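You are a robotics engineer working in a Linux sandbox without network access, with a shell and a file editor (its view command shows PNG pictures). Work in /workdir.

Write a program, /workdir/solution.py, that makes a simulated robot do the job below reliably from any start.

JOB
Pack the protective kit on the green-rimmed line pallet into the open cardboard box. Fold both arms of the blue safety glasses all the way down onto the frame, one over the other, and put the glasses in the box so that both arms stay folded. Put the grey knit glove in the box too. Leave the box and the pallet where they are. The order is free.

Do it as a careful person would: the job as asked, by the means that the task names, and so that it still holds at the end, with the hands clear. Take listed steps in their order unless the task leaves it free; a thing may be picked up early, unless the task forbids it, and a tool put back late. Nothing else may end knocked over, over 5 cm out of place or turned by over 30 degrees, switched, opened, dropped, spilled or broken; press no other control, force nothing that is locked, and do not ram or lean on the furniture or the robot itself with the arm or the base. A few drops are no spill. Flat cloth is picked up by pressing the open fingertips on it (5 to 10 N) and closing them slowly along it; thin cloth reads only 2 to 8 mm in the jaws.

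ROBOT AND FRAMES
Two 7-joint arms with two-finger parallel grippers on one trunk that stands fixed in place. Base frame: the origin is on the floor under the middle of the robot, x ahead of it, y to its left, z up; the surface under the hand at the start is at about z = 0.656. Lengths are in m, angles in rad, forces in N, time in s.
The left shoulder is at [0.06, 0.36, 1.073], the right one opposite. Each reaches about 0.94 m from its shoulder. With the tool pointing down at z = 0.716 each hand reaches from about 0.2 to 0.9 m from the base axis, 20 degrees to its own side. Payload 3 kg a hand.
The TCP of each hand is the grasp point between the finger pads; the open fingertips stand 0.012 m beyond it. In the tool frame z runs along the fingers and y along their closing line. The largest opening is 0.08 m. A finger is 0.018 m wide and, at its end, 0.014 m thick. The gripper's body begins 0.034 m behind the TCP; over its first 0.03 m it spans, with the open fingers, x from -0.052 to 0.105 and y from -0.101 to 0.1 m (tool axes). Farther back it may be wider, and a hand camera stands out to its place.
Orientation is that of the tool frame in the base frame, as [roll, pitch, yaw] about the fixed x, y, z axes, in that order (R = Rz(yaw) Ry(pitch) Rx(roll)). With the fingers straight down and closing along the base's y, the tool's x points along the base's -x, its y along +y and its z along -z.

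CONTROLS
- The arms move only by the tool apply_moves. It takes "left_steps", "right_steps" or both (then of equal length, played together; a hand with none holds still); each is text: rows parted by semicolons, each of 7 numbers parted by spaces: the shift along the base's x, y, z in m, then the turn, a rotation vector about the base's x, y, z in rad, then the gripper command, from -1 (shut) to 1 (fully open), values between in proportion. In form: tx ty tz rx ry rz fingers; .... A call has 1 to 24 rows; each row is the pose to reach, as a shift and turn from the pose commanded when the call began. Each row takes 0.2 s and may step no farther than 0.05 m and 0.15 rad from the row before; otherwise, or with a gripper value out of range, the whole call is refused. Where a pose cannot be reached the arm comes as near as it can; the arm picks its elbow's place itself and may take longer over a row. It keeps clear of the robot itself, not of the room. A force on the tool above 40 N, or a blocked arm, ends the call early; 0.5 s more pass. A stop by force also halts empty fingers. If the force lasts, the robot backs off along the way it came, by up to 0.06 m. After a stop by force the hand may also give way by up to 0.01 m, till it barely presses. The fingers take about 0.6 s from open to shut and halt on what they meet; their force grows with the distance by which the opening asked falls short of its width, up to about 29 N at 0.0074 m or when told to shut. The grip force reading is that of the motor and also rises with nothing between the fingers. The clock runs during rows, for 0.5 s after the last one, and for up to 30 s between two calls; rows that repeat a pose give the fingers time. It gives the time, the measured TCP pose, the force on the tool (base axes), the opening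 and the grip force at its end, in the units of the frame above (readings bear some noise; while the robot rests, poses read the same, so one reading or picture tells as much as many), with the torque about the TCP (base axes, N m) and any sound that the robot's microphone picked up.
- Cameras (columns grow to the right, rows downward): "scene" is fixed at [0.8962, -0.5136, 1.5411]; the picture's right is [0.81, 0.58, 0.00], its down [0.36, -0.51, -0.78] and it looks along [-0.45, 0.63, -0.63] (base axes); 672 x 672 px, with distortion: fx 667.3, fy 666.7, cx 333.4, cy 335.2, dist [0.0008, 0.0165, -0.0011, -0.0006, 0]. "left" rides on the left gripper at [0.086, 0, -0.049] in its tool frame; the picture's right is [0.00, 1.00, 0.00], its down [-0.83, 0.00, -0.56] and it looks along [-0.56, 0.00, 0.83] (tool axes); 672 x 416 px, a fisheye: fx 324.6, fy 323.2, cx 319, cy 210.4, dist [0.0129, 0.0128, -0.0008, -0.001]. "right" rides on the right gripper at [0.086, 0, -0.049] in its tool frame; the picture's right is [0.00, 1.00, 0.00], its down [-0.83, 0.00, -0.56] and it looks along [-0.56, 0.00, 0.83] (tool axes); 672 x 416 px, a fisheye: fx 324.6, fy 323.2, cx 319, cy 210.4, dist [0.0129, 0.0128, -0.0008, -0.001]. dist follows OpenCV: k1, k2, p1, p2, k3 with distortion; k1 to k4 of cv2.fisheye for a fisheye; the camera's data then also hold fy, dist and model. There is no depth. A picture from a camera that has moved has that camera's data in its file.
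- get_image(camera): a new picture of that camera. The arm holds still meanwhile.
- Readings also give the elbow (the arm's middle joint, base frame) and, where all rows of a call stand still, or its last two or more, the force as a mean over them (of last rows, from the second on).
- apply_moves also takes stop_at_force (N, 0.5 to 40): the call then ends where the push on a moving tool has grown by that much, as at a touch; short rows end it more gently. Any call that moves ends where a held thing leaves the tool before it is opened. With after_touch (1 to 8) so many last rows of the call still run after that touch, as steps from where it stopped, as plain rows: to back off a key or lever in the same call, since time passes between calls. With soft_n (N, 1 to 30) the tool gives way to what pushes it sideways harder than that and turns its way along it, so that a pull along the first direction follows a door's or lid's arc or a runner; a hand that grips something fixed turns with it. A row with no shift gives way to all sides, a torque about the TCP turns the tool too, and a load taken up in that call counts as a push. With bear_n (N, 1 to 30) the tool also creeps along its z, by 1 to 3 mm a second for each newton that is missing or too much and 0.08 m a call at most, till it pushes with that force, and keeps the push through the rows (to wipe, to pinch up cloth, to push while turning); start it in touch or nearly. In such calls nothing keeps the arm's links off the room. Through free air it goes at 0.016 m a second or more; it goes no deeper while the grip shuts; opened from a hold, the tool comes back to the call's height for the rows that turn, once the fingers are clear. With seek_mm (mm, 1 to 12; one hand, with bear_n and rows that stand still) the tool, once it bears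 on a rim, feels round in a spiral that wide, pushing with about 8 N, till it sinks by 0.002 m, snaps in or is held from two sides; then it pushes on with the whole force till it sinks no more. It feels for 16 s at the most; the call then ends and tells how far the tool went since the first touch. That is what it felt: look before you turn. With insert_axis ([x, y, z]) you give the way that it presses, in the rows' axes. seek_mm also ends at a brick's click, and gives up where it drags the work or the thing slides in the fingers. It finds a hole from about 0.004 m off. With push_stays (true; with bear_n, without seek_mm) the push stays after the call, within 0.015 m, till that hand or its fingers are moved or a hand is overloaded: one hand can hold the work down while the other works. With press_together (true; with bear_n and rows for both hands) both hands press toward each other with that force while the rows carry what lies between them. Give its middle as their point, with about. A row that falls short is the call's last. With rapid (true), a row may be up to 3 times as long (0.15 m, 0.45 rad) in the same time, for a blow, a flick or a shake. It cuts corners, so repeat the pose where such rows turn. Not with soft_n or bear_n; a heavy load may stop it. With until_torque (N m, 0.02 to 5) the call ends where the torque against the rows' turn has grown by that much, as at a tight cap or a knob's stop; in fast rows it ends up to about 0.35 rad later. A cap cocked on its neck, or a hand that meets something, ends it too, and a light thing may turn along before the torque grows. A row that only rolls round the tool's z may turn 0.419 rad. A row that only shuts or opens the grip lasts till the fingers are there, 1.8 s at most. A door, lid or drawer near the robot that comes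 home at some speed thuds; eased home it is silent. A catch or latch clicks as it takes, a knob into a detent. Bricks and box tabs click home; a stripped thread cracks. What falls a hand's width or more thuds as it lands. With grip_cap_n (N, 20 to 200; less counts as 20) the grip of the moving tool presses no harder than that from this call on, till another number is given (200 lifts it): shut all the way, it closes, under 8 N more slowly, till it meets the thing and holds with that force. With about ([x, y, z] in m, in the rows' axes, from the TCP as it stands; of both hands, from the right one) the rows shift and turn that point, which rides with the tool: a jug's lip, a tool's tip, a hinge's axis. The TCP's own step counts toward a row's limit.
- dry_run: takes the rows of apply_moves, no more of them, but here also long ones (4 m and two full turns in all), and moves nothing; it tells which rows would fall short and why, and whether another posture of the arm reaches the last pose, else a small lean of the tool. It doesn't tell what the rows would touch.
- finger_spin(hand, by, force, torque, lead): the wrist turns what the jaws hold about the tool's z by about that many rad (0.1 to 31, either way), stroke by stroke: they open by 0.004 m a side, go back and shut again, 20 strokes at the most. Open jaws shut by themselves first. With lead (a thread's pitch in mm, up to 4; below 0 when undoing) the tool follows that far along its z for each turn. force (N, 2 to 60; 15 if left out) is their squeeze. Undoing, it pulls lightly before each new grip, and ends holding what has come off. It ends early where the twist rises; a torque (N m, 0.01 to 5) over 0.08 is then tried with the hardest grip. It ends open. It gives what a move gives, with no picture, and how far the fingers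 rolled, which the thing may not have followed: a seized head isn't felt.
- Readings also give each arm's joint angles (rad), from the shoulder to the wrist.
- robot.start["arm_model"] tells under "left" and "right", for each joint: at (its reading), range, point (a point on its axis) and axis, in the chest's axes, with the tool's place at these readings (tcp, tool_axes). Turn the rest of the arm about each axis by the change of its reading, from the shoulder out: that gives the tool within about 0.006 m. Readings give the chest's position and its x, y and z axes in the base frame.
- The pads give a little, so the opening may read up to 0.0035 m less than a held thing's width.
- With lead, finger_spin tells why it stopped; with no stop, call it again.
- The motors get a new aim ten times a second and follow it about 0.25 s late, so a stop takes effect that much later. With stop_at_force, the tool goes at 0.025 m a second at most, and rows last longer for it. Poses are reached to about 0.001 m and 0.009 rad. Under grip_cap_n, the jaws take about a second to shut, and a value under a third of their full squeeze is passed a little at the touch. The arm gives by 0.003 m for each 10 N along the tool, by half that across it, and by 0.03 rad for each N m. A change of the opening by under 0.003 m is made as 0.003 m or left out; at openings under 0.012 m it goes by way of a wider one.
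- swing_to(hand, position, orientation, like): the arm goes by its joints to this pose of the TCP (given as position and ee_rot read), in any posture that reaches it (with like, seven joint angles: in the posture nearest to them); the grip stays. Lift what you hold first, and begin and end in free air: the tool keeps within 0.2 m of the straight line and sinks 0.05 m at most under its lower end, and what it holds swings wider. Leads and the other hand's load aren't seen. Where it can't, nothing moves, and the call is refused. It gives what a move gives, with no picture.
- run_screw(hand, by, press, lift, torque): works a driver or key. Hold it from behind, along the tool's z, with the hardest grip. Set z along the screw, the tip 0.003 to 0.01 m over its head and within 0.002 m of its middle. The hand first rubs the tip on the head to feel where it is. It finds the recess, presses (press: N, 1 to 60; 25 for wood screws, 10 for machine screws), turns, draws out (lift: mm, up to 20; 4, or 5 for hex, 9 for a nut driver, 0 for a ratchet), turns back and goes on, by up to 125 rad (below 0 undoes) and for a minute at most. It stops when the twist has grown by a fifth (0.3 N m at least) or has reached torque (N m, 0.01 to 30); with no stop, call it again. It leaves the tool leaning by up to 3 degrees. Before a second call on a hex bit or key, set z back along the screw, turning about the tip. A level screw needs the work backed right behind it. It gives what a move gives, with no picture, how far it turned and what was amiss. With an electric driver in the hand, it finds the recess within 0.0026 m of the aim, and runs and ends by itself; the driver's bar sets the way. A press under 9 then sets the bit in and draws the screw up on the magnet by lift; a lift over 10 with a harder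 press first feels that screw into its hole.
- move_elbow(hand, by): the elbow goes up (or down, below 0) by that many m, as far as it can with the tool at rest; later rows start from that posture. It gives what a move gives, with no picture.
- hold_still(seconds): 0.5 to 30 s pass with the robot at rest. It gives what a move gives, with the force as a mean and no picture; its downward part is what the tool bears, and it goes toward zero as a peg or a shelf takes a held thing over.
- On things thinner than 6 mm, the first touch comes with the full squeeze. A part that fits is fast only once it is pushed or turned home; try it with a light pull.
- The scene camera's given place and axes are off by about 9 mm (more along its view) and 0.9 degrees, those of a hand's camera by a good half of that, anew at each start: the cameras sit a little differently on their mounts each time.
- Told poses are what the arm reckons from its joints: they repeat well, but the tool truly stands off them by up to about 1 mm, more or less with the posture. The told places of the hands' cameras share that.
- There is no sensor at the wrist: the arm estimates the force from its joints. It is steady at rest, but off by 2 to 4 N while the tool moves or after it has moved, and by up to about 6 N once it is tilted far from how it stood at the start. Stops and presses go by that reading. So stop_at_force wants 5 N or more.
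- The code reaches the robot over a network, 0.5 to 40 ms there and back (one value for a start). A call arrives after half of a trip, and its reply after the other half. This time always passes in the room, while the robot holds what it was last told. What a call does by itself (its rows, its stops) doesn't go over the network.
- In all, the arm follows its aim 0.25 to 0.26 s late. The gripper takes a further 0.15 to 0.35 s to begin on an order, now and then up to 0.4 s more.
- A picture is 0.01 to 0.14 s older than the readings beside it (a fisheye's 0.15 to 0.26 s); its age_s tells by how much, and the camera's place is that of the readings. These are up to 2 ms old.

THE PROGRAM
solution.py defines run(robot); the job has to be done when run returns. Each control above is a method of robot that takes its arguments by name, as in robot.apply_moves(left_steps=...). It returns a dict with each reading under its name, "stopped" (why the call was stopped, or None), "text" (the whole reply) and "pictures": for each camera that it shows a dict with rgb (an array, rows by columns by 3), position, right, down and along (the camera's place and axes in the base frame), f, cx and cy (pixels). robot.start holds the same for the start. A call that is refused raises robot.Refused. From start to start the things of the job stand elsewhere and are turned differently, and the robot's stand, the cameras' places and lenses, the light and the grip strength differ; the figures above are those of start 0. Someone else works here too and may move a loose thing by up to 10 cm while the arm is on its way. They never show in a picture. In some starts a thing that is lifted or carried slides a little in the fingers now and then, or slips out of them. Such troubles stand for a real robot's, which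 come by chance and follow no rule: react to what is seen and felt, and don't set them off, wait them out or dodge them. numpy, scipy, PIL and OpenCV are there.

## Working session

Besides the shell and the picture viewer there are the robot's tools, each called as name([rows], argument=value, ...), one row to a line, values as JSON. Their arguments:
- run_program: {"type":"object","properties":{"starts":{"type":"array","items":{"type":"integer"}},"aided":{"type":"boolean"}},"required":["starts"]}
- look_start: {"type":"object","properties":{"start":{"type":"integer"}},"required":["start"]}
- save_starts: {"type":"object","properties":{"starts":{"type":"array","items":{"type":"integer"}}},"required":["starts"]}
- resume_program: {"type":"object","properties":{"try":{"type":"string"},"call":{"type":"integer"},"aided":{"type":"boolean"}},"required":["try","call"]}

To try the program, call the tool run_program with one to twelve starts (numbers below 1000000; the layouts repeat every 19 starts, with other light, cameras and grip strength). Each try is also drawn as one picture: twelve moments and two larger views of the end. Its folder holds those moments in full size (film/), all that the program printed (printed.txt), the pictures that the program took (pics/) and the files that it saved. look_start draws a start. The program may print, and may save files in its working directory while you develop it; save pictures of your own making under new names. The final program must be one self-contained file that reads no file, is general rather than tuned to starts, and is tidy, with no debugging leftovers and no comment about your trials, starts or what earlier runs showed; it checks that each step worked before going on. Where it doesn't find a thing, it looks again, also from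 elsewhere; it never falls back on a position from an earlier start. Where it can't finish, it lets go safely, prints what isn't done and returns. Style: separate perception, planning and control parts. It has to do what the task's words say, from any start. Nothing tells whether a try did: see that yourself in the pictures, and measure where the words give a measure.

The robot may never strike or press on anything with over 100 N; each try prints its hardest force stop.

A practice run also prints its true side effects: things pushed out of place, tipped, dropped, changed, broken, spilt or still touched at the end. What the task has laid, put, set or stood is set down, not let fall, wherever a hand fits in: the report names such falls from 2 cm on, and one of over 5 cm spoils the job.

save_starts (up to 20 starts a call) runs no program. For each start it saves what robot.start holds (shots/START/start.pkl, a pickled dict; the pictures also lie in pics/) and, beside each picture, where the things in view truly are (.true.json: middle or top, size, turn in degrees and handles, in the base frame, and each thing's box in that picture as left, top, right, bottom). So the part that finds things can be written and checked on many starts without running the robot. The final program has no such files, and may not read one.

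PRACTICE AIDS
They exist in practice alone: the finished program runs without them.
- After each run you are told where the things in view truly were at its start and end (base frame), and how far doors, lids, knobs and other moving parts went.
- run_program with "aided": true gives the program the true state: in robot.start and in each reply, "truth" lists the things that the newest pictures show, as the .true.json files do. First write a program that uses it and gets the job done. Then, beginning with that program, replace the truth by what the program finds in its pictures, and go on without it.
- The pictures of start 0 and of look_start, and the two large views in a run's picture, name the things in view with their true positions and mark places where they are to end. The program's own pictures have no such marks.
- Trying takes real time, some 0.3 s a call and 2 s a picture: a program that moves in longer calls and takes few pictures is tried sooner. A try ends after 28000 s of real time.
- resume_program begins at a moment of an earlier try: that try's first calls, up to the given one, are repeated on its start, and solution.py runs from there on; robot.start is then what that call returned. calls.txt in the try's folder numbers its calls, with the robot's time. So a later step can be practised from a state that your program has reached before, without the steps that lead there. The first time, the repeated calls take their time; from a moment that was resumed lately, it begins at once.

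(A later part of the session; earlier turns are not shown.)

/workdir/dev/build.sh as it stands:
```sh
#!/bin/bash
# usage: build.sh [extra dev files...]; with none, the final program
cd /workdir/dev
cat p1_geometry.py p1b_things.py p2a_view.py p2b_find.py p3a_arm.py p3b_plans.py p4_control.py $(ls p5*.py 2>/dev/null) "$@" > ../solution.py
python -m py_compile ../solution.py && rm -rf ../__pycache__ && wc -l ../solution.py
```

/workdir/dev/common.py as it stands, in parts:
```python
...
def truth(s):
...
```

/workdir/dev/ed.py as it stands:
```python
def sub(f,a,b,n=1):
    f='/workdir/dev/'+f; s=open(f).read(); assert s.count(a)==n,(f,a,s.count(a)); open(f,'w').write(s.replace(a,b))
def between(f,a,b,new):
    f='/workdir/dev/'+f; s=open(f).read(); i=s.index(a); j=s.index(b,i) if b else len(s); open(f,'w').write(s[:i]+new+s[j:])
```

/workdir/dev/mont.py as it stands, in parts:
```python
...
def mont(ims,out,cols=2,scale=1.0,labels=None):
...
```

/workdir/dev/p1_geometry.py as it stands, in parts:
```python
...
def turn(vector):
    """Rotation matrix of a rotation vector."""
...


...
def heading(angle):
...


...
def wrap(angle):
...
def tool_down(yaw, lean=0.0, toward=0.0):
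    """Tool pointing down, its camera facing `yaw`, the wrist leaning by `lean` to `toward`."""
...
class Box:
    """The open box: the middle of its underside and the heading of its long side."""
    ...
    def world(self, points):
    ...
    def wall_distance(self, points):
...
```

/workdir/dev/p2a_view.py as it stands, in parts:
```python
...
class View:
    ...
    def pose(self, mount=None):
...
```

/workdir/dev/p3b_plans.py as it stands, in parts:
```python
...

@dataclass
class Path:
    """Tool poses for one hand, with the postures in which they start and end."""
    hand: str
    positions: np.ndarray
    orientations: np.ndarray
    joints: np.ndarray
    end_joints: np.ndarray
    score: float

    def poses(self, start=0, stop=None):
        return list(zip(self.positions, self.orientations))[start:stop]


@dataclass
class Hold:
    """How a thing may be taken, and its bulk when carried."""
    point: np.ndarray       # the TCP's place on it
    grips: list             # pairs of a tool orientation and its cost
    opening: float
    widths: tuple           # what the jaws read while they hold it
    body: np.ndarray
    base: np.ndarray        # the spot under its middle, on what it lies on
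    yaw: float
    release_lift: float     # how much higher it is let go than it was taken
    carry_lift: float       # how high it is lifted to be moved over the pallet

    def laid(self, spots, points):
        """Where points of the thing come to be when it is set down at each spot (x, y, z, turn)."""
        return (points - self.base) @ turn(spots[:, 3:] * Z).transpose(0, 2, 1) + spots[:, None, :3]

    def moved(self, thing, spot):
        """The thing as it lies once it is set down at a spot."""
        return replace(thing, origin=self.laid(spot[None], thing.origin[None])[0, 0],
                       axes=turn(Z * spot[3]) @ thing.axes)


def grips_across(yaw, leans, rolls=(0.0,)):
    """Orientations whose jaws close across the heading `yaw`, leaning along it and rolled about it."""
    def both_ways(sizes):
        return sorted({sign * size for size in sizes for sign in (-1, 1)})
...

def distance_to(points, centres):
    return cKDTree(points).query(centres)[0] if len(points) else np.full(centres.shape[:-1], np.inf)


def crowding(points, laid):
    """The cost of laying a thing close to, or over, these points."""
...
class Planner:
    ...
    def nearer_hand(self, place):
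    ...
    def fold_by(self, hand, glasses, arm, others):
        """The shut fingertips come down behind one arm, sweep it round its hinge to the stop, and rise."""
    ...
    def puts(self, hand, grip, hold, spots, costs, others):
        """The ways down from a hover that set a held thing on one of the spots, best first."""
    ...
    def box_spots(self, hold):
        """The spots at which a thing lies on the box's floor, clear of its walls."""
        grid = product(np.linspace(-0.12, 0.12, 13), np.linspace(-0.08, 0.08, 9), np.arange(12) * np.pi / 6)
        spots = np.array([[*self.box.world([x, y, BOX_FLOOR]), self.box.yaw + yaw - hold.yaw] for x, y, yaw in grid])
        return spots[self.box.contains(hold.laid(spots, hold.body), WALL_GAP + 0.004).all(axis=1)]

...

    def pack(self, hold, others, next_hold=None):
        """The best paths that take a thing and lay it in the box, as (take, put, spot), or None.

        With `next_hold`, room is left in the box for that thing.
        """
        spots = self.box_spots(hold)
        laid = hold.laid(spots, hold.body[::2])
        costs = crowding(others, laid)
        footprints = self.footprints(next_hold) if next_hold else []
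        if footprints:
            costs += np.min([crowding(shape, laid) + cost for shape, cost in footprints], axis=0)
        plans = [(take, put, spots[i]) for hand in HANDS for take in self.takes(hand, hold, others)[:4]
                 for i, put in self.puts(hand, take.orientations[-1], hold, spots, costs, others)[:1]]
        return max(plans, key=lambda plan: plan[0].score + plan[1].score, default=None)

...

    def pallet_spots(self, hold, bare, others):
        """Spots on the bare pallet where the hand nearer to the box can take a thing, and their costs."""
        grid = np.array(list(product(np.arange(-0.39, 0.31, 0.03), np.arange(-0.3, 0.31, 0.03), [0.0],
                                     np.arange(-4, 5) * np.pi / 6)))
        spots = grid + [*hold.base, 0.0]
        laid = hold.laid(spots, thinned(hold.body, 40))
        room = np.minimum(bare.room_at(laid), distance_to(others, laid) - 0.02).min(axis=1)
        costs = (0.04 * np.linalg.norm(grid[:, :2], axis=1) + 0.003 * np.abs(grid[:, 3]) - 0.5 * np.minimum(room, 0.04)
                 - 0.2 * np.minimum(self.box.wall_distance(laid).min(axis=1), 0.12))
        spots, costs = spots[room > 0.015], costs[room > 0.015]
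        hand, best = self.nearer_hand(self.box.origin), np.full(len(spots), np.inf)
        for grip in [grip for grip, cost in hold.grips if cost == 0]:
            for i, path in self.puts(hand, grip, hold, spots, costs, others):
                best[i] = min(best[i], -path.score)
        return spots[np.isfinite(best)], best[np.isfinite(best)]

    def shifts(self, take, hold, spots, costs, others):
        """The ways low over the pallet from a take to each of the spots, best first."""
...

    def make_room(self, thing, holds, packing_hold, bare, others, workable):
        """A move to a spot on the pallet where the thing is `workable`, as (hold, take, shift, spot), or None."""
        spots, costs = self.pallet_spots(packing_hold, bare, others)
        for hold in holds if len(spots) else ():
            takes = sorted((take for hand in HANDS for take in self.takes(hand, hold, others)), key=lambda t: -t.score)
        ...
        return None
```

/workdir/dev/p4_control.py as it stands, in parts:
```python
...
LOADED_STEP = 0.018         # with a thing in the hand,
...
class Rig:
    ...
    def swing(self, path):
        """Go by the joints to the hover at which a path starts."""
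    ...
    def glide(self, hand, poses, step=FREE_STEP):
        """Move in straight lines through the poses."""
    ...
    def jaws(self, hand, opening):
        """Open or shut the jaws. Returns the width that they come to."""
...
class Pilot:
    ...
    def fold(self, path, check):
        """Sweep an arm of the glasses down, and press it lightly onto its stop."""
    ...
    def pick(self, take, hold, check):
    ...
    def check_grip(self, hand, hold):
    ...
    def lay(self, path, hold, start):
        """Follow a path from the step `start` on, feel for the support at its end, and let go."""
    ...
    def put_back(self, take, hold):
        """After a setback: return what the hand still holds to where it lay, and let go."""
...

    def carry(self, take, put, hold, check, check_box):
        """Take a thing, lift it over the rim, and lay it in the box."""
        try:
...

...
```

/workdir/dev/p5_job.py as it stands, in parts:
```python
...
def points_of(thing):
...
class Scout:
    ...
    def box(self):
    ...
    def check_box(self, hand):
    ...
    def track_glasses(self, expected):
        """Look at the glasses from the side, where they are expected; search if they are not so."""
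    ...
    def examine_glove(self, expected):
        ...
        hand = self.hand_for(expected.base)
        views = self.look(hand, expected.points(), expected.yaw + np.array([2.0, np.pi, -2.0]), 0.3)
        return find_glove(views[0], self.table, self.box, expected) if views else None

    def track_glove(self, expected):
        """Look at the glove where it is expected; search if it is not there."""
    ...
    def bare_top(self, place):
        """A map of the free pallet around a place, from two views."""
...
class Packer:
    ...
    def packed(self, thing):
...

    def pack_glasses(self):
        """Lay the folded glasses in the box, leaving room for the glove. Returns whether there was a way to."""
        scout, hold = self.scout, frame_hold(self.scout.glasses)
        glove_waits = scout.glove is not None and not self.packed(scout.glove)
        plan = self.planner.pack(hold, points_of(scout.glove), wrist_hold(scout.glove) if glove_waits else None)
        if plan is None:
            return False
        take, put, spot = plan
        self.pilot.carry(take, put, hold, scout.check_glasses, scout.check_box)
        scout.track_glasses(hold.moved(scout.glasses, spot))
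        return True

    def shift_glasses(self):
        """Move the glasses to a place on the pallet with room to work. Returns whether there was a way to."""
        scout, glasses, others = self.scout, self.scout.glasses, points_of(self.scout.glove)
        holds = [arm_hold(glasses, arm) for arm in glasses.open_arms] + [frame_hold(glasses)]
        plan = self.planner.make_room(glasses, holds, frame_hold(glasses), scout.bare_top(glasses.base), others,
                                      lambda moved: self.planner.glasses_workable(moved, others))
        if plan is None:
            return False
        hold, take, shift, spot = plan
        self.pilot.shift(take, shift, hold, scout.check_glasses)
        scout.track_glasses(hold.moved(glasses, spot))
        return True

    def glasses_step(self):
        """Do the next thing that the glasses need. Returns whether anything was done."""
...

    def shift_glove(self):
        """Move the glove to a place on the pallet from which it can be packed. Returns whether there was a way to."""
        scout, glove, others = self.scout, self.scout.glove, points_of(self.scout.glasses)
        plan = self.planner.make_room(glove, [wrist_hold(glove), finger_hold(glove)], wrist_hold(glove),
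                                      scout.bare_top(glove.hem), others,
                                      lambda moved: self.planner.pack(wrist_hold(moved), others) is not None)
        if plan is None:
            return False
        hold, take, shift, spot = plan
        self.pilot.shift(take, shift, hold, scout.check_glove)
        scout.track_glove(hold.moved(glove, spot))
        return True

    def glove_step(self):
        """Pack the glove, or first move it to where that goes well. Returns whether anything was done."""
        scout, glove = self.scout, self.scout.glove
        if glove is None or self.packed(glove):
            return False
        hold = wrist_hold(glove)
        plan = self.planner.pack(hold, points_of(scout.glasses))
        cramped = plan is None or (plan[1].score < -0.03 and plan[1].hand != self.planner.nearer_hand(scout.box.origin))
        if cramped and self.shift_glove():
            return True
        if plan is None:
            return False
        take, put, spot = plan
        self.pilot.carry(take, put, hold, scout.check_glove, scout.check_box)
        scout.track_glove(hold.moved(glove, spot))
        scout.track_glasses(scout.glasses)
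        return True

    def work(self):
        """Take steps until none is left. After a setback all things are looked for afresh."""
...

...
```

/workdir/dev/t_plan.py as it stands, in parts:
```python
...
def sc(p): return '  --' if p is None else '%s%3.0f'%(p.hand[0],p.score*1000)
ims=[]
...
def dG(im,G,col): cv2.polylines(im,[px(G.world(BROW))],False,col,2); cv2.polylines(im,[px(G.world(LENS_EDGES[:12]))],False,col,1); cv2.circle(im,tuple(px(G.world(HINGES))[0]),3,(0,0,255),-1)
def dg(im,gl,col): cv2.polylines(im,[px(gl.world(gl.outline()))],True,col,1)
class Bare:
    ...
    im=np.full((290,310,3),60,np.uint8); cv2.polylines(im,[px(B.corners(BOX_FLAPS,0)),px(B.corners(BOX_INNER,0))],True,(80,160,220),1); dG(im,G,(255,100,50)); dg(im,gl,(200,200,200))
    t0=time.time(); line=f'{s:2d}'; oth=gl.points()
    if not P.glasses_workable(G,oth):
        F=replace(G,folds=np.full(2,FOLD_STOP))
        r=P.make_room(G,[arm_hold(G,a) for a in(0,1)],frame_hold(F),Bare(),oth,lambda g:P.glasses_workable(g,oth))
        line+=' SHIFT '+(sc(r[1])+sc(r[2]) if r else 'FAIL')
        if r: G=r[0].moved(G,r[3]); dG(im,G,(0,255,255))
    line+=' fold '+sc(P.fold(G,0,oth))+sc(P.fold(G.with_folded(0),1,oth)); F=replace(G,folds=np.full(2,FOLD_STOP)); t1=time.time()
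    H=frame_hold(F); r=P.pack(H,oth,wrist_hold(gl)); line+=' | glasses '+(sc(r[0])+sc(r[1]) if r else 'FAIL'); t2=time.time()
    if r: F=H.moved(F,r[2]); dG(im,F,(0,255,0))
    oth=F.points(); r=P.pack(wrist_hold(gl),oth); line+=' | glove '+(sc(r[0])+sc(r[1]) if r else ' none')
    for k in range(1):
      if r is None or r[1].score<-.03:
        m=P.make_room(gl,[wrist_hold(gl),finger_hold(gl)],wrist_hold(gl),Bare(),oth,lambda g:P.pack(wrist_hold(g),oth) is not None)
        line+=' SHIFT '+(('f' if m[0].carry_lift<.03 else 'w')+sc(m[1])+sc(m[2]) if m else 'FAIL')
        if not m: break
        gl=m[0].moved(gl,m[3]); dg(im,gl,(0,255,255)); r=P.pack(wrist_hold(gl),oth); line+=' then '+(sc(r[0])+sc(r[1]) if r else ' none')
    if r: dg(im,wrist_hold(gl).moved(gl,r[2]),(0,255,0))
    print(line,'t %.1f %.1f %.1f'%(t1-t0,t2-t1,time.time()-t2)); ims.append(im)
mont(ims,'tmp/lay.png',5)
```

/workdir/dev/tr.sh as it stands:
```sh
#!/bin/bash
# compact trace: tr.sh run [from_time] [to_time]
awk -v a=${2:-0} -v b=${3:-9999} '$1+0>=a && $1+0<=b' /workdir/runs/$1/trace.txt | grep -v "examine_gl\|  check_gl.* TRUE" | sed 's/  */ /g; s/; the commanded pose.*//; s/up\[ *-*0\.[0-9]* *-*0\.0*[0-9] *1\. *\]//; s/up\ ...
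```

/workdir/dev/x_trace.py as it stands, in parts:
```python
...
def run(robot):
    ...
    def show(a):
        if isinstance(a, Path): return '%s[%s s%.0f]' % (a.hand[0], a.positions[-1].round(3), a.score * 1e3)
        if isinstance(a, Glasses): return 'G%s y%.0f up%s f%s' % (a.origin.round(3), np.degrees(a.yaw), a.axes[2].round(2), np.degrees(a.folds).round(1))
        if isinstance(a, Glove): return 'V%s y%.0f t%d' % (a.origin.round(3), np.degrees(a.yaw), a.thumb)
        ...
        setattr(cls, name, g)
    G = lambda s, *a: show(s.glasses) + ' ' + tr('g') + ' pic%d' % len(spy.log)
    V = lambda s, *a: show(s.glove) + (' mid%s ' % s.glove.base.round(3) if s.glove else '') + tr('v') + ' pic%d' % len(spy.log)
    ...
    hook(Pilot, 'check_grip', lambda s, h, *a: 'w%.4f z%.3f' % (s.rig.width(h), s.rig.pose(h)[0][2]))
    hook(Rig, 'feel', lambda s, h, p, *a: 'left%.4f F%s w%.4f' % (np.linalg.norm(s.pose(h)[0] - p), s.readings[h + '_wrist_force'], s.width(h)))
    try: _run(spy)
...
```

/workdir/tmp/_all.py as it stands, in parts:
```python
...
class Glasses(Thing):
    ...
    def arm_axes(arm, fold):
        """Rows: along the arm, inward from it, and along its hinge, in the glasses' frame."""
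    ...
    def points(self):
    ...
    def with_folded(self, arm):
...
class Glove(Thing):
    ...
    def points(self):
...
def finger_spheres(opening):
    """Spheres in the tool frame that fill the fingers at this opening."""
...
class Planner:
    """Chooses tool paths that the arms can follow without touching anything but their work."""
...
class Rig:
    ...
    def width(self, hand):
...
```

```bash
cd /workdir/dev; python - <<'E'
from ed import *
sub('p5_job.py','expected.yaw + np.array([2.0, np.pi, -2.0]), 0.3)','expected.yaw + np.array([-0.7, 0.0, 0.7]), 0.3)')
between('p3b_plans.py','@dataclass\nclass Hold','def distance_to(','''@dataclass
class Hold:
    """How a thing may be taken."""
    thing: Thing
    point: np.ndarray       # the TCP's place on it
    grips: list             # pairs of a tool orientation and its cost
    opening: float
    widths: tuple           # what the jaws read while they hold it
    release_lift: float     # how much higher it is let go than it was taken
    carry_lift: float       # how high it is lifted to be moved over the pallet

    @cached_property
    def body(self):
        return self.thing.points()

    def laid(self, spots, points):
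        """Where points of the thing come to be when it is set down at each spot (x, y, z, turn)."""
        return (points - self.thing.base) @ turn(spots[:, 3:] * Z).transpose(0, 2, 1) + spots[:, None, :3]

    def moved(self, spot):
        """The thing as it lies once it is set down at a spot."""
        return replace(self.thing, origin=self.laid(spot[None], self.thing.origin[None])[0, 0],
                       axes=turn(Z * spot[3]) @ self.thing.axes)


@dataclass
class Move:
    """A way to move a thing: the hold, the paths that take it and set it down, and the spot where it ends."""
    hold: Hold
    take: Path
    put: Path
    spot: np.ndarray

    @property
    def score(self):
        return self.take.score + self.put.score

    @property
    def result(self):
        return self.hold.moved(self.spot)


def grips_across(yaw, leans, rolls=(0.0,)):
    """Orientations whose jaws close across the heading `yaw`, leaning along it and rolled about it."""
    def both_ways(sizes):
        return sorted({sign * size for size in sizes for sign in (-1, 1)})
    return [(turn(heading(yaw) * roll) @ tool_down(yaw + flip, lean, yaw), 0.015 * abs(lean) + 0.1 * abs(roll))
            for flip, lean, roll in product((0, np.pi), both_ways(leans), both_ways(rolls))]


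def frame_holds(glasses):
    """Across either end of the frame, where the lens rises and the arms stay out of the jaws."""
    grips = grips_across(glasses.yaw, (0.0, 0.2, 0.4))
    return [Hold(glasses, glasses.world([end, 0.0, 0.021]), grips, 0.07, (0.028, 0.055), 0.001, 0.04)
            for end in (-0.052, 0.052)]


def arm_hold(glasses, arm):
    """By the top of a standing arm."""
    along = Glasses.arm_axes(arm, glasses.folds[arm])[0] @ glasses.axes.T
    grips = grips_across(glasses.yaw + np.pi / 2, (0.0, 0.25, 0.5, 0.7), (0.0, 0.25))
    return Hold(glasses, glasses.world(HINGES[arm] - 0.002 * Y) + 0.086 * along, grips, 0.04, (0.001, 0.012), 0.0, 0.04)


def wrist_hold(glove):
    """Across the glove's wrist, short of the thumb."""
    return Hold(glove, glove.world([0.043, 0.0, 0.017]), grips_across(glove.yaw, (0.0, 0.2, 0.4)), FULL_OPENING,
                (0.002, 0.035), 0.012, 0.085)


def finger_hold(glove):
    """Across the ends of the glove's fingers, to draw it away from the box."""
    return Hold(glove, glove.world([0.160, -0.013 * glove.thumb, 0.015]), grips_across(glove.yaw, (0.0, 0.2, 0.4)),
                FULL_OPENING, (0.002, 0.045), 0.006, 0.02)


''')
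sub('p3b_plans.py','self.box.yaw + yaw - hold.yaw] for','self.box.yaw + yaw - hold.thing.yaw]\n                          for')
between('p3b_plans.py','    def pack(self, hold','    def pallet_spots','''    def pack(self, holds, others, next_hold=None):
        """The best move that lays a thing in the box by one of its holds, or None.

        With `next_hold`, room is left in the box for that thing.
        """
        spots = self.box_spots(holds[0])
        laid = holds[0].laid(spots, holds[0].body[::2])
        costs = crowding(others, laid)
        footprints = self.footprints(next_hold) if next_hold else []
        if footprints:
            costs += np.min([crowding(shape, laid) + cost for shape, cost in footprints], axis=0)
        moves = [Move(hold, take, put, spots[i]) for hold, hand in product(holds, HANDS)
                 for take in self.takes(hand, hold, others)[:4]
                 for i, put in self.puts(hand, take.orientations[-1], hold, spots, costs, others)[:1]]
        return max(moves, key=lambda move: move.score, default=None)

    # ---- making room ----

    def glasses_workable(self, glasses, others):
        """Whether the glasses can be folded and packed from where they lie."""
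        if self.pack(frame_holds(replace(glasses, folds=np.full(2, FOLD_STOP))), others) is None:
            return False
        for arm in glasses.open_arms:
            if not any(self.fold_by(hand, glasses, arm, others) for hand in HANDS):
                return False
            glasses = glasses.with_folded(arm)
        return True

''')
sub('p3b_plans.py','[*hold.base, 0.0]','[*hold.thing.base, 0.0]')
between('p3b_plans.py','    def make_room(',None,'''    def make_room(self, holds, packing_hold, bare, others, workable):
        """A move, by one of the holds, to a spot on the pallet where the thing is `workable`, or None."""
        spots, costs = self.pallet_spots(packing_hold, bare, others)
        for hold in holds if len(spots) else ():
            takes = sorted((take for hand in HANDS for take in self.takes(hand, hold, others)), key=lambda t: -t.score)
            moves = [Move(hold, take, shift, spots[i]) for take in takes[:3]
                     for i, shift in self.shifts(take, hold, spots, costs, others)[:12:3]]
            for move in sorted(moves, key=lambda move: -move.score)[:6]:
                if workable(move.result):
                    return move
        return None
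''')
between('p4_control.py','    def carry(self',None,'''    def carry(self, move, check, check_box):
        """Take a thing, lift it over the rim, and lay it in the box."""
        hand = move.take.hand
        try:
            self.pick(move.take, move.hold, check)
            self.rig.glide(hand, move.take.poses(0, -1)[::-1], LOADED_STEP)
            self.check_grip(hand, move.hold)
            self.rig.swing(move.put)
            check_box(hand)
            self.lay(move.put, move.hold, 1)
        except Setback:
            self.put_back(move.take, move.hold)
            raise

    def shift(self, move, check):
        """Take a thing, and move it low over the pallet."""
        try:
            self.pick(move.take, move.hold, check)
            self.lay(move.put, move.hold, 0)
        except Setback:
            self.put_back(move.take, move.hold)
            raise
''')
between('p5_job.py','    def pack_glasses(self)','    def glasses_step','''    def pack_glasses(self):
        """Lay the folded glasses in the box, leaving room for the glove. Returns whether there was a way to."""
        scout = self.scout
        next_hold = None if scout.glove is None or self.packed(scout.glove) else wrist_hold(scout.glove)
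        move = self.planner.pack(frame_holds(scout.glasses), points_of(scout.glove), next_hold)
        if move is None:
            return False
        self.pilot.carry(move, scout.check_glasses, scout.check_box)
        scout.track_glasses(move.result)
        return True

    def shift_glasses(self):
        """Move the glasses to a place on the pallet with room to work. Returns whether there was a way to."""
        scout, glasses, others = self.scout, self.scout.glasses, points_of(self.scout.glove)
        holds = [arm_hold(glasses, arm) for arm in glasses.open_arms] + frame_holds(glasses)
        move = self.planner.make_room(holds, holds[-1], scout.bare_top(glasses.base), others,
                                      lambda moved: self.planner.glasses_workable(moved, others))
        if move is None:
            return False
        self.pilot.shift(move, scout.check_glasses)
        scout.track_glasses(move.result)
        return True

''')
between('p5_job.py','    def shift_glove(self)','    def work(self)','''    def shift_glove(self):
        """Move the glove to a place on the pallet from which it can be packed. Returns whether there was a way to."""
        scout, glove, others = self.scout, self.scout.glove, points_of(self.scout.glasses)
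        holds = [wrist_hold(glove), finger_hold(glove)]
        move = self.planner.make_room(holds, holds[0], scout.bare_top(glove.hem), others,
                                      lambda moved: self.planner.pack([wrist_hold(moved)], others) is not None)
        if move is None:
            return False
        self.pilot.shift(move, scout.check_glove)
        scout.track_glove(move.result)
        return True

    def glove_step(self):
        """Pack the glove, or first move it to where that goes well. Returns whether anything was done."""
        scout, glove = self.scout, self.scout.glove
        if glove is None or self.packed(glove):
            return False
        move = self.planner.pack([wrist_hold(glove)], points_of(scout.glasses))
        near_hand = self.planner.nearer_hand(scout.box.origin)
        if (move is None or (move.put.score < -0.03 and move.put.hand != near_hand)) and self.shift_glove():
            return True
        if move is None:
            return False
        self.pilot.carry(move, scout.check_glove, scout.check_box)
        scout.track_glove(move.result)
        scout.track_glasses(scout.glasses)
        return True

''')
sub('x_trace.py',"        if isinstance(a, Glasses):","        if isinstance(a, Move): return show(a.take) + show(a.put) + ' at%s turn%.0f' % (((a.hold.point - a.hold.thing.origin) @ a.hold.thing.axes).round(3), np.degrees(wrap(a.spot[3])))\n        if isinstance(a, Glasses):")
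between('t_plan.py',"    t0=time.time(); line",None,'''    t0=time.time(); line=f'{s:2d}'; oth=gl.points()
    def ms(m): return 'FAIL' if m is None else sc(m.take)+sc(m.put)
    if not P.glasses_workable(G,oth):
        H=[arm_hold(G,a) for a in(0,1)]+frame_holds(G)
        m=P.make_room(H,H[-1],Bare(),oth,lambda g:P.glasses_workable(g,oth)); line+=' SHIFT '+ms(m)
        if m: G=m.result; dG(im,G,(0,255,255))
    line+=' fold '+sc(P.fold(G,0,oth))+sc(P.fold(G.with_folded(0),1,oth)); F=replace(G,folds=np.full(2,FOLD_STOP)); t1=time.time()
    H=frame_holds(F); m=P.pack(H,oth,wrist_hold(gl)); line+=' | glasses '+ms(m)+('L' if m and m.hold is H[0] else 'R'); t2=time.time()
    if m: F=m.result; dG(im,F,(0,255,0))
    oth=F.points(); r=P.pack([wrist_hold(gl)],oth); line+=' | glove '+ms(r)
    if r is None or (r.put.score<-.03 and r.put.hand=='right'):
        m=P.make_room([wrist_hold(gl),finger_hold(gl)],wrist_hold(gl),Bare(),oth,lambda g:P.pack([wrist_hold(g)],oth) is not None)
        line+=' SHIFT '+('f' if m and m.hold.carry_lift<.03 else 'w')+ms(m)
        if m: gl=m.result; dg(im,gl,(0,255,255)); r=P.pack([wrist_hold(gl)],oth); line+=' then '+ms(r)
    if r: dg(im,r.result,(0,255,0))
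    print(line,'t %.1f %.1f %.1f'%(t1-t0,t2-t1,time.time()-t2)); ims.append(im)
mont(ims,'/workdir/tmp/lay.png',5)
''')
E
python t_plan.py
```

```text
 0 fold r 17r  1 | glasses l 17l 23L | glove l  2l  9 t 2.1 1.7 0.3
 1 fold r 17r 20 | glasses l 15l 11R | glove FAIL SHIFT wr 14r 79 then l 20l  9 t 2.6 1.5 1.8
 2 fold r 10r 18 | glasses r  0r 22R | glove r 20r 11 t 1.9 3.3 0.4
 3 fold r 17r 14 | glasses l 17l-55L | glove FAIL SHIFT wr 20r 77 then l 20l-63 t 2.0 0.9 1.8
 4 fold l 14r  1 | glasses r 17r 21L | glove r 14r  7 t 1.8 3.6 0.4
 5 fold r  8r 18 | glasses r 17r -4R | glove FAIL SHIFT fr 20r 78 then l 20l  8 t 2.2 1.6 1.5
 6 fold r 17r 20 | glasses l 17l  7R | glove FAIL SHIFT wr 10r 75 then l 20l  8 t 2.9 1.9 1.5
 7 fold l 17l 20 | glasses l 20l 19R | glove r  9r  8 t 3.1 2.0 0.3
 8 fold r 17l 20 | glasses l 17l 22R | glove r 20r  6 t 2.9 3.1 0.3
 9 fold r 17l 20 | glasses l 17l 14L | glove r 11r  5 t 3.0 3.1 0.1
10 SHIFT r 20r 79 fold r 10l 20 | glasses l 17l  8R | glove r 16r-18 t 3.9 2.4 0.3
11 fold l  2r -9 | glasses l 13l 18L | glove r 20r  5 t 1.8 3.9 0.5
12 SHIFT r 20r 79 fold r 14r 20 | glasses l 17l 25R | glove l 20l  8 t 4.3 3.2 0.5
13 fold r 17r 10 | glasses l 17l  1L | glove r 14r-10 t 2.2 2.0 0.1
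14 fold r 17l 20 | glasses l 17l 21R | glove r 20r 11 t 3.0 3.2 0.3
15 fold r 17r 20 | glasses l 17l -2R | glove r  8r-98 SHIFT wr  8r 58 then l 18l  7 t 2.7 2.0 1.3
16 fold l 17r 20 | glasses l 17l 21L | glove l 20l 12 t 3.0 3.1 0.5
17 fold r 17r 10 | glasses l 17l 19L | glove l 20l  6 t 1.9 3.1 0.4
18 fold r 17r 20 | glasses l 17l -5L | glove FAIL SHIFT wr 14r 64 then l 17l 12 t 2.8 1.4 1.6
```

```bash
cd /workdir/dev; python - <<'E'
from ed import *
sub('x_trace.py',"""'left%.4f F%s w%.4f' % (np.linalg.norm(s.pose(h)[0] - p), s.readings[h + '_wrist_force'], s.width(h)))""",
"""'left%.4f F%s w%.4f clr%.0f' % (np.linalg.norm(s.pose(h)[0] - p), s.readings[h + '_wrist_force'], s.width(h), clear(s, h)))""")
sub('x_trace.py',"    G = lambda s, *a:","""    PL = Planner(robot.start)
    def clear(rig, h):
        c = spy.truth.get('open carton')
        if not c: return 99
        cs, r = PL.arms[h].body(np.array([rig.readings[h + '_joint angles']]), finger_spheres(.07))
        return 1000 * (Box(np.array([*c['top'][:2], .72]), np.radians(c['yaw'])).wall_distance(cs[0]) - r).min()
    G = lambda s, *a:""")
E
./build.sh x_log.py x_trace.py
```

```text
1836 ../solution.py
```

run_program(starts=[21,24,28,6,10,11], aided=true)

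```text
start 21: the program ran to its end; ended at 384 s after 249 calls; force stops 0; side effects: none; picture: runs/012_start21/film.png
truly, at the start (base frame, m): glasses left arm middle [0.556, -0.048, 0.82], turned to 0.0 degrees (shut 0.0, open 88.0); glasses right arm middle [0.428, -0.115, 0.82], turned to 0.0 degrees (shut 0.0, open 88.0); safety glasses middle [0.486, -0.068, 0.74], turned -156.0 degrees; open carton top [0.511, 0.193, 0.726], turned 8.0 degrees; knit glove middle [0.738, -0.153, 0.733]; open cardboard box middle [0.513, 0.191, 0.84], turned 8.0 degrees
truly, at the end (base frame, m): glasses left arm middle [0.448, 0.176, 0.769], turned to 88.0 degrees (shut 0.0, open 88.0); glasses right arm middle [0.456, 0.201, 0.772], turned to 84.7 degrees (shut 0.0, open 88.0); safety glasses middle [0.464, 0.18, 0.746], turned 55.0 degrees; open carton top [0.511, 0.193, 0.726], turned 8.0 degrees; knit glove middle [0.577, 0.174, 0.739]; open cardboard box middle [0.513, 0.191, 0.84], turned 8.0 degrees
truly, parts that move: glasses left arm turns from 0 (shut) to 88 (open) degrees: 0 at the start, 0 to 88 on the way, 88 at the end; glasses right arm turns from 0 (shut) to 88 (open) degrees: 0 at the start, 0 to 87 on the way, 84.7 at the end; first pallet turntable turns from 0 (shut) to 360 (open) degrees: 0 at the start, 0 to 0 on the way, -0 at the end; conveyor roller turns from 0 (shut) to 360 (open) degrees: 0 at the start, 0 to 0 on the way, 0 at the end; conveyor roller turns from 0 (shut) to 360 (open) degrees: 0 at the start, 0 to 0 on the way, 0 at the end; conveyor roller turns from 0 (shut) to 360 (open) degrees: 0 at the start, 0 to 0 on the way, 0 at the end; conveyor roller turns from 0 (shut) to 360 (open) degrees: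 0 at the start, 0 to 0 on the way, 0 at the end; conveyor roller turns from 0 (shut) to 360 (open) degrees: 0 at the start, 0 to 0 on the way, 0 at the end
Looking again: the right hand was stopped: stopped in row 18 (right hand): the held thing left the tool; the commanded pose is now the measured one.
Looking again: the box is not where it was.
Looking again: the glove is not where it was.
The glasses are folded and packed, and so is the glove.

start 24: the program ran to its end; ended at 353 s after 213 calls; force stops 0; side effects: none; picture: runs/012_start24/film.png
truly, at the start (base frame, m): glasses left arm middle [0.622, -0.096, 0.82], turned to 0.0 degrees (shut 0.0, open 88.0); glasses right arm middle [0.485, -0.139, 0.82], turned to 0.0 degrees (shut 0.0, open 88.0); safety glasses middle [0.55, -0.103, 0.74], turned -166.0 degrees; open carton top [0.59, 0.152, 0.726], turned 168.0 degrees; knit glove middle [0.738, -0.153, 0.733]; open cardboard box middle [0.589, 0.155, 0.84], turned 168.0 degrees
truly, at the end (base frame, m): glasses left arm middle [0.508, 0.124, 0.769], turned to 88.0 degrees (shut 0.0, open 88.0); glasses right arm middle [0.519, 0.148, 0.769], turned to 88.0 degrees (shut 0.0, open 88.0); safety glasses middle [0.525, 0.126, 0.746], turned 47.0 degrees; open carton top [0.59, 0.157, 0.726], turned 168.0 degrees; knit glove middle [0.665, 0.107, 0.739]; open cardboard box middle [0.589, 0.16, 0.84], turned 168.0 degrees
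truly, parts that move: glasses left arm turns from 0 (shut) to 88 (open) degrees: 0 at the start, 0 to 88 on the way, 88 at the end; glasses right arm turns from 0 (shut) to 88 (open) degrees: 0 at the start, 0 to 88 on the way, 88 at the end; first pallet turntable turns from 0 (shut) to 360 (open) degrees: 0 at the start, 0 to 0 on the way, -0 at the end; conveyor roller turns from 0 (shut) to 360 (open) degrees: 0 at the start, 0 to 10.4 on the way, 10.4 at the end; conveyor roller turns from 0 (shut) to 360 (open) degrees: 0 at the start, 0 to 10.4 on the way, 10.4 at the end; conveyor roller turns from 0 (shut) to 360 (open) degrees: 0 at the start, 0 to 10.4 on the way, 10.4 at the end; conveyor roller turns from 0 (shut) to 360 (open) degrees: 0 at the start, 0 to 10.4 on the way, 10.4 at the end; conveyor roller turns from 0 (shut) to 360 (open) degrees: 0 at the start, 0 to 0 on the way, 0 at the end
The glasses are folded and packed, and so is the glove.

start 28: the program ran to its end; ended at 263 s after 149 calls; force stops 0; side effects: none; picture: runs/012_start28/film.png
truly, at the start (base frame, m): glasses left arm middle [0.571, -0.2, 0.82], turned to 0.0 degrees (shut 0.0, open 88.0); glasses right arm middle [0.451, -0.28, 0.82], turned to 0.0 degrees (shut 0.0, open 88.0); safety glasses middle [0.503, -0.227, 0.74], turned -150.0 degrees; open carton top [0.448, 0.129, 0.726], turned 3.0 degrees; knit glove middle [0.688, -0.153, 0.733]; open cardboard box middle [0.45, 0.126, 0.84], turned 3.0 degrees
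truly, at the end (base frame, m): glasses left arm middle [0.378, 0.078, 0.769], turned to 88.0 degrees (shut 0.0, open 88.0); glasses right arm middle [0.382, 0.104, 0.77], turned to 87.4 degrees (shut 0.0, open 88.0); safety glasses middle [0.394, 0.083, 0.746], turned 62.0 degrees; open carton top [0.448, 0.129, 0.726], turned 3.0 degrees; knit glove middle [0.533, 0.15, 0.739]; open cardboard box middle [0.45, 0.126, 0.84], turned 3.0 degrees
truly, parts that move: glasses left arm turns from 0 (shut) to 88 (open) degrees: 0 at the start, 0 to 88 on the way, 88 at the end; glasses right arm turns from 0 (shut) to 88 (open) degrees: 0 at the start, 0 to 87.4 on the way, 87.4 at the end; conveyor roller turns from 0 (shut) to 360 (open) degrees: 0 at the start, 0 to 0 on the way, -0 at the end; conveyor roller turns from 0 (shut) to 360 (open) degrees: 0 at the start, 0 to 0 on the way, -0 at the end; first pallet turntable turns from 0 (shut) to 360 (open) degrees: 0 at the start, 0 to 0 on the way, -0 at the end; conveyor roller turns from 0 (shut) to 360 (open) degrees: 0 at the start, 0 to 0 on the way, -0 at the end; conveyor roller turns from 0 (shut) to 360 (open) degrees: 0 at the start, 0 to 0 on the way, 0 at the end; conveyor roller turns from 0 (shut) to 360 (open) degrees: 0 at the start, 0 to 0 on the way, -0 at the end
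The glasses are folded and packed, and so is the glove.

start 6: the program ran to its end; ended at 354 s after 201 calls; force stops 0; side effects: none; picture: runs/012_start6/film.png
truly, at the start (base frame, m): glasses left arm middle [0.63, -0.212, 0.82], turned to 0.0 degrees (shut 0.0, open 88.0); glasses right arm middle [0.489, -0.183, 0.82], turned to 0.0 degrees (shut 0.0, open 88.0); safety glasses middle [0.563, -0.183, 0.74], turned 166.0 degrees; open carton top [0.761, 0.136, 0.726], turned -179.0 degrees; knit glove middle [0.738, -0.153, 0.733]; open cardboard box middle [0.759, 0.139, 0.84], turned -179.0 degrees
truly, at the end (base frame, m): glasses left arm middle [0.665, 0.118, 0.769], turned to 88.0 degrees (shut 0.0, open 88.0); glasses right arm middle [0.682, 0.138, 0.769], turned to 88.0 degrees (shut 0.0, open 88.0); safety glasses middle [0.681, 0.115, 0.746], turned 30.0 degrees; open carton top [0.761, 0.136, 0.726], turned -179.0 degrees; knit glove middle [0.819, 0.106, 0.739]; open cardboard box middle [0.759, 0.139, 0.84], turned -179.0 degrees
truly, parts that move: glasses left arm turns from 0 (shut) to 88 (open) degrees: 0 at the start, 0 to 88 on the way, 88 at the end; glasses right arm turns from 0 (shut) to 88 (open) degrees: 0 at the start, 0 to 88 on the way, 88 at the end; first pallet turntable turns from 0 (shut) to 360 (open) degrees: 0 at the start, 0 to 0 on the way, 0 at the end; conveyor roller turns from 0 (shut) to 360 (open) degrees: 0 at the start, 0 to 0 on the way, 0 at the end; conveyor roller turns from 0 (shut) to 360 (open) degrees: 0 at the start, 0 to 0.1 on the way, 0 at the end; conveyor roller turns from 0 (shut) to 360 (open) degrees: 0 at the start, 0 to 0 on the way, 0 at the end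; conveyor roller turns from 0 (shut) to 360 (open) degrees: 0 at the start, 0 to 0 on the way, 0 at the end; conveyor roller turns from 0 (shut) to 360 (open) degrees: 0 at the start, 0 to 0 on the way, 0 at the end
Looking again: the left hand was stopped: stopped in row 7 (left hand): the held thing left the tool; the commanded pose is now the measured one.
The glasses are folded and packed, and so is the glove.

start 10: the program ran to its end; ended at 376 s after 218 calls; force stops 0; side effects: none; picture: runs/012_start10/film.png
truly, at the start (base frame, m): glasses left arm middle [0.52, -0.118, 0.82], turned to 0.0 degrees (shut 0.0, open 88.0); glasses right arm middle [0.517, -0.262, 0.82], turned to 0.0 degrees (shut 0.0, open 88.0); safety glasses middle [0.504, -0.189, 0.74], turned -94.0 degrees; open carton top [0.648, 0.109, 0.726], turned -7.0 degrees; knit glove middle [0.688, -0.203, 0.733]; open cardboard box middle [0.65, 0.106, 0.84], turned -7.0 degrees
truly, at the end (base frame, m): glasses left arm middle [0.567, 0.071, 0.769], turned to 88.0 degrees (shut 0.0, open 88.0); glasses right arm middle [0.576, 0.096, 0.769], turned to 88.0 degrees (shut 0.0, open 88.0); safety glasses middle [0.584, 0.074, 0.746], turned 52.0 degrees; open carton top [0.648, 0.109, 0.726], turned -7.0 degrees; knit glove middle [0.708, 0.093, 0.739]; open cardboard box middle [0.65, 0.106, 0.84], turned -7.0 degrees; second core drill carriage lock middle [0.554, 0.808, 1.094], turned to 0.0 degrees (shut 0.0, open 180.0)
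truly, parts that move: glasses left arm turns from 0 (shut) to 88 (open) degrees: 0 at the start, 0 to 88 on the way, 88 at the end; glasses right arm turns from 0 (shut) to 88 (open) degrees: 0 at the start, 0 to 88 on the way, 88 at the end; second core drill carriage lock turns from 0 (shut) to 180 (open) degrees: 0 at the start, 0 to 0 on the way, 0 at the end; first pallet turntable turns from 0 (shut) to 360 (open) degrees: 0 at the start, 0 to 0 on the way, -0 at the end; conveyor roller turns from 0 (shut) to 360 (open) degrees: 0 at the start, 0 to 0.1 on the way, 0 at the end; conveyor roller turns from 0 (shut) to 360 (open) degrees: 0 at the start, 0 to 0.1 on the way, 0 at the end; conveyor roller turns from 0 (shut) to 360 (open) degrees: 0 at the start, 0 to 0.1 on the way, 0 at the end; conveyor roller turns from 0 (shut) to 360 (open) degrees: 0 at the start, 0 to 0 on the way, 0 at the end
The glasses are folded and packed, and so is the glove.

start 11: the program ran to its end; ended at 317 s after 195 calls; force stops 0; side effects: none; picture: runs/012_start11/film.png
truly, at the start (base frame, m): glasses left arm middle [0.282, -0.023, 0.82], turned to 0.0 degrees (shut 0.0, open 88.0); glasses right arm middle [0.426, -0.025, 0.82], turned to 0.0 degrees (shut 0.0, open 88.0); safety glasses middle [0.353, -0.039, 0.74], turned -4.0 degrees; open carton top [0.561, 0.163, 0.726], turned -178.0 degrees; knit glove middle [0.688, -0.153, 0.733]; open cardboard box middle [0.559, 0.166, 0.84], turned -178.0 degrees
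truly, at the end (base frame, m): glasses left arm middle [0.495, 0.12, 0.769], turned to 88.0 degrees (shut 0.0, open 88.0); glasses right arm middle [0.478, 0.099, 0.772], turned to 84.8 degrees (shut 0.0, open 88.0); safety glasses middle [0.478, 0.123, 0.746], turned -147.0 degrees; open carton top [0.561, 0.163, 0.726], turned -178.0 degrees; knit glove middle [0.645, 0.16, 0.739]; open cardboard box middle [0.559, 0.166, 0.84], turned -178.0 degrees; second core drill carriage lock middle [0.554, 0.858, 1.094], turned to 0.0 degrees (shut 0.0, open 180.0)
truly, parts that move: glasses left arm turns from 0 (shut) to 88 (open) degrees: 0 at the start, 0 to 88 on the way, 88 at the end; glasses right arm turns from 0 (shut) to 88 (open) degrees: 0 at the start, 0 to 84.8 on the way, 84.8 at the end; second core drill carriage lock turns from 0 (shut) to 180 (open) degrees: 0 at the start, 0 to 0 on the way, 0 at the end; first pallet turntable turns from 0 (shut) to 360 (open) degrees: 0 at the start, 0 to 0 on the way, 0 at the end; conveyor roller turns from 0 (shut) to 360 (open) degrees: 0 at the start, 0 to 0 on the way, 0 at the end; conveyor roller turns from 0 (shut) to 360 (open) degrees: 0 at the start, 0 to 0 on the way, 0 at the end; conveyor roller turns from 0 (shut) to 360 (open) degrees: 0 at the start, 0 to 0 on the way, 0 at the end; conveyor roller turns from 0 (shut) to 360 (open) degrees: 0 at the start, 0 to 0 on the way, 0 at the end
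Looking again: the right hand did not reach its hover.
The glasses are folded and packed, and so is the glove.
```

```bash
cd /workdir; for s in 21 11; do echo == $s; dev/tr.sh 012_start$s 35 | sed 's/ F\[[^]]*\]//; s/ pic[0-9]*//' | grep -v "find_gl"| cut -c1-135; done
```

```text
== 21
 36.6 #30 measure_box True B[0.514 0.19 0.72 ] y188.0 TRUE [0.511, 0.193, 0.726] y8.0
 44.7 #35 track_glove V[ 0.663 -0.102 0.72 ] y-38 t1 mid[ 0.733 -0.15 0.72 ] TRUE [0.738, -0.153, 0.733]
 44.7 #35 >fold r[[ 0.51 -0.081 1.035] s10]
 56.7 #43 feel False left0.0004 w0.0000 clr49
 64.1 #45 feel False left0.0004 w0.0000 clr61
 72.5 #51 track_glasses G[ 0.487 -0.067 0.72 ] y-153  f[85.1 -0.2] TRUE [0.486, -0.067, 0.74] y-153.0 tilt0 f[85.0, 0.0]
 72.5 #51 >fold r[[ 0.491 -0.093 1.035] s17]
 83.1 #59 feel False left0.0012 w0.0000 clr69
 90.7 #61 feel False left0.0008 w0.0000 clr39
100.2 #67 track_glasses G[ 0.487 -0.068 0.72 ] y-153  f[84.7 87. ] TRUE [0.486, -0.067, 0.74] y-153.0 tilt0 f[85.1, 87.0]
100.2 #67 >carry r[[ 0.441 -0.091 0.741] s1]r[[0.485 0.152 0.748] s22] at[0.052 0. 0.021] turn-169
114.6 #75 feel False left0.0003 w0.0701 clr21
116.2 #76 check_grip w0.0378 z0.741
121.5 #77 check_grip w0.0375 z1.100
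131.7 #81 STOP stopped in row 18 (right hand): the held thing left the tool
131.7 #81 >put_back r[[ 0.441 -0.091 0.741] s1]
136.8 #84 !carry Setback('the right hand was stopped: stopped in row 18 (right hand): the held thing left the tool
156.5 #100 track_glasses G[0.495 0.135 0.725] y52  f[83.5 78.2] TRUE [0.494, 0.136, 0.746] y52.0 tilt0 f[84.6, 77.0]
166.4 #105 measure_box True B[0.515 0.191 0.72 ] y7.9 TRUE [0.511, 0.193, 0.726] y8.0
172.9 #110 track_glove V[ 0.662 -0.101 0.72 ] y-38 t1 mid[ 0.732 -0.149 0.72 ] TRUE [0.738, -0.153, 0.733]
172.9 #110 >fold r[[0.485 0.159 1.035] s14]
183.6 #118 feel False left0.0008 w0.0000 clr33
189.2 #120 feel False left0.0009 w0.0000 clr29
211.3 #138 track_glasses G[0.468 0.181 0.727] y54  f[89.2 79.4] TRUE [0.465, 0.179, 0.746] y54.0 tilt0 f[84.6, 77.0]
211.3 #138 >fold r[[0.457 0.202 1.035] s17]
217.3 #142 !check_glasses Moved('the box is not where it was')
223.1 #146 track_glasses G[0.464 0.176 0.726] y55  f[88.1 77.4] TRUE [0.465, 0.179, 0.746] y54.0 tilt0 f[84.6, 77.0]
230.0 #151 measure_box True B[0.515 0.189 0.72 ] y187.8 TRUE [0.511, 0.193, 0.726] y8.0
237.0 #156 track_glove V[ 0.662 -0.101 0.72 ] y-38 t1 mid[ 0.732 -0.15 0.72 ] TRUE [0.738, -0.153, 0.733]
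237.0 #156 >fold r[[0.457 0.196 1.035] s14]
247.7 #164 feel False left0.0006 w0.0000 clr39
253.3 #166 feel False left0.0009 w0.0000 clr43
275.2 #184 track_glasses G[0.467 0.18 0.726] y55  f[89.7 88.8] TRUE [0.464, 0.18, 0.746] y55.0 tilt0 f[88.0, 84.7]
275.2 #184 >carry r[[ 0.696 -0.128 0.737] s20]r[[0.589 0.218 0.755] s-1] at[0.043 0. 0.017] turn-74
286.3 #191 !check_glove Moved('the glove is not where it was')
286.3 #191 >put_back r[[ 0.696 -0.128 0.737] s20]
294.6 #198 track_glasses G[0.466 0.18 0.726] y54  f[90.3 87.3] TRUE [0.464, 0.18, 0.746] y55.0 tilt0 f[88.0, 84.7]
303.1 #203 measure_box True B[0.515 0.191 0.72 ] y7.9 TRUE [0.511, 0.193, 0.726] y8.0
309.8 #208 track_glove V[ 0.663 -0.102 0.72 ] y-38 t1 mid[ 0.733 -0.15 0.72 ] TRUE [0.738, -0.153, 0.733]
309.8 #208 >carry r[[ 0.697 -0.128 0.737] s20]r[[0.589 0.22 0.755] s-2] at[0.043 0. 0.017] turn-74
321.7 #216 feel False left0.0001 w0.0797 clr68
324.6 #217 check_grip w0.0115 z0.737
329.9 #218 check_grip w0.0084 z1.100
343.8 #223 check_grip w0.0081 z0.775
346.5 #224 feel False left0.0001 w0.0081 clr7
363.0 #232 track_glove V[0.615 0.262 0.726] y-114 t1 mid[0.585 0.183 0.726] TRUE [0.577, 0.174, 0.739]
380.9 #248 track_glasses G[0.468 0.177 0.726] y54  f[90.2 88.1] TRUE [0.464, 0.18, 0.746] y55.0 tilt0 f[88.0, 84.7]
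384.3 #249 END cpu 28
== 11
 35.7 #30 measure_box True B[0.561 0.164 0.72 ] y181.9 TRUE [0.561, 0.163, 0.726] y-178.0
 44.3 #35 track_glove V[ 0.61 -0.1 0.72] y-39 t1 mid[ 0.68 -0.149 0.72 ] TRUE [0.688, -0.153, 0.733]
 44.3 #35 >fold l[[ 0.338 -0.029 1.035] s3]
 59.4 #44 feel False left0.0003 w0.0000 clr104
 66.8 #46 feel False left0.0005 w0.0000 clr16
 95.0 #64 track_glasses G[ 0.351 -0.038 0.72 ] y-8  f[84.9 -0.5] TRUE [0.352, -0.038, 0.74] y-8.0 tilt0 f[84.3, 0.0]
 95.0 #64 >fold l[[ 0.362 -0.025 1.035] s-13]
110.4 #72 feel False left0.0004 w0.0000 clr27
118.2 #74 feel False left0.0007 w0.0000 clr8
140.5 #92 track_glasses G[ 0.352 -0.037 0.72 ] y-5  f[90.3 89. ] TRUE [0.353, -0.038, 0.74] y-5.0 tilt0 f[88.0, 84.4]
140.5 #92 >carry l[[ 0.301 -0.032 0.741] s12]l[[0.526 0.149 0.748] s18] at[-0.052 0. 0.021] turn-143
155.9 #100 feel False left0.0003 w0.0700 clr25
157.7 #101 check_grip w0.0374 z0.741
163.0 #102 check_grip w0.0374 z1.100
174.4 #106 check_grip w0.0374 z0.768
176.9 #107 feel False left0.0007 w0.0374 clr26
199.9 #126 track_glasses G[0.481 0.123 0.725] y-150  f[90.3 89.9] TRUE [0.478, 0.122, 0.746] y-147.0 tilt0 f[88.0, 84.8]
199.9 #126 >carry r[[ 0.644 -0.127 0.737] s20]r[[0.615 0.188 0.755] s6] at[0.043 0. 0.017] turn-50
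219.5 #135 feel False left0.0006 w0.0801 clr34
222.2 #136 check_grip w0.0143 z0.737
227.6 #137 check_grip w0.0070 z1.100
229.3 #138 STOP stopped (right hand): the held thing left the tool
229.3 #138 >put_back r[[ 0.644 -0.127 0.737] s20]
232.3 #140 !carry Setback('the right hand did not reach its hover')
250.3 #156 track_glasses G[0.479 0.123 0.726] y-146  f[90.3 85.3] TRUE [0.478, 0.123, 0.746] y-147.0 tilt0 f[88.0, 84.8]
257.6 #161 measure_box True B[0.561 0.164 0.72 ] y2.1 TRUE [0.561, 0.163, 0.726] y-178.0
264.0 #166 track_glove V[ 0.643 -0.05 0.72 ] y-69 t1 mid[ 0.678 -0.127 0.72 ] TRUE [0.681, -0.136, 0.733]
264.0 #166 >carry r[[ 0.658 -0.09 0.737] s-1]r[[0.614 0.2 0.755] s11] at[ 0.043 -0. 0.017] turn11
277.0 #174 feel False left0.0004 w0.0794 clr11
279.9 #175 check_grip w0.0073 z0.736
285.3 #176 check_grip w0.0073 z1.101
293.6 #181 check_grip w0.0070 z0.775
296.3 #182 feel False left0.0015 w0.0070 clr25
311.0 #190 track_glove V[0.591 0.241 0.726] y-59 t1 mid[0.638 0.17 0.726] TRUE [0.645, 0.16, 0.739]
314.9 #194 track_glasses G[0.476 0.121 0.726] y-145  f[90.3 87.5] TRUE [0.478, 0.123, 0.746] y-147.0 tilt0 f[88.0, 84.8]
317.0 #195 END cpu 26
```

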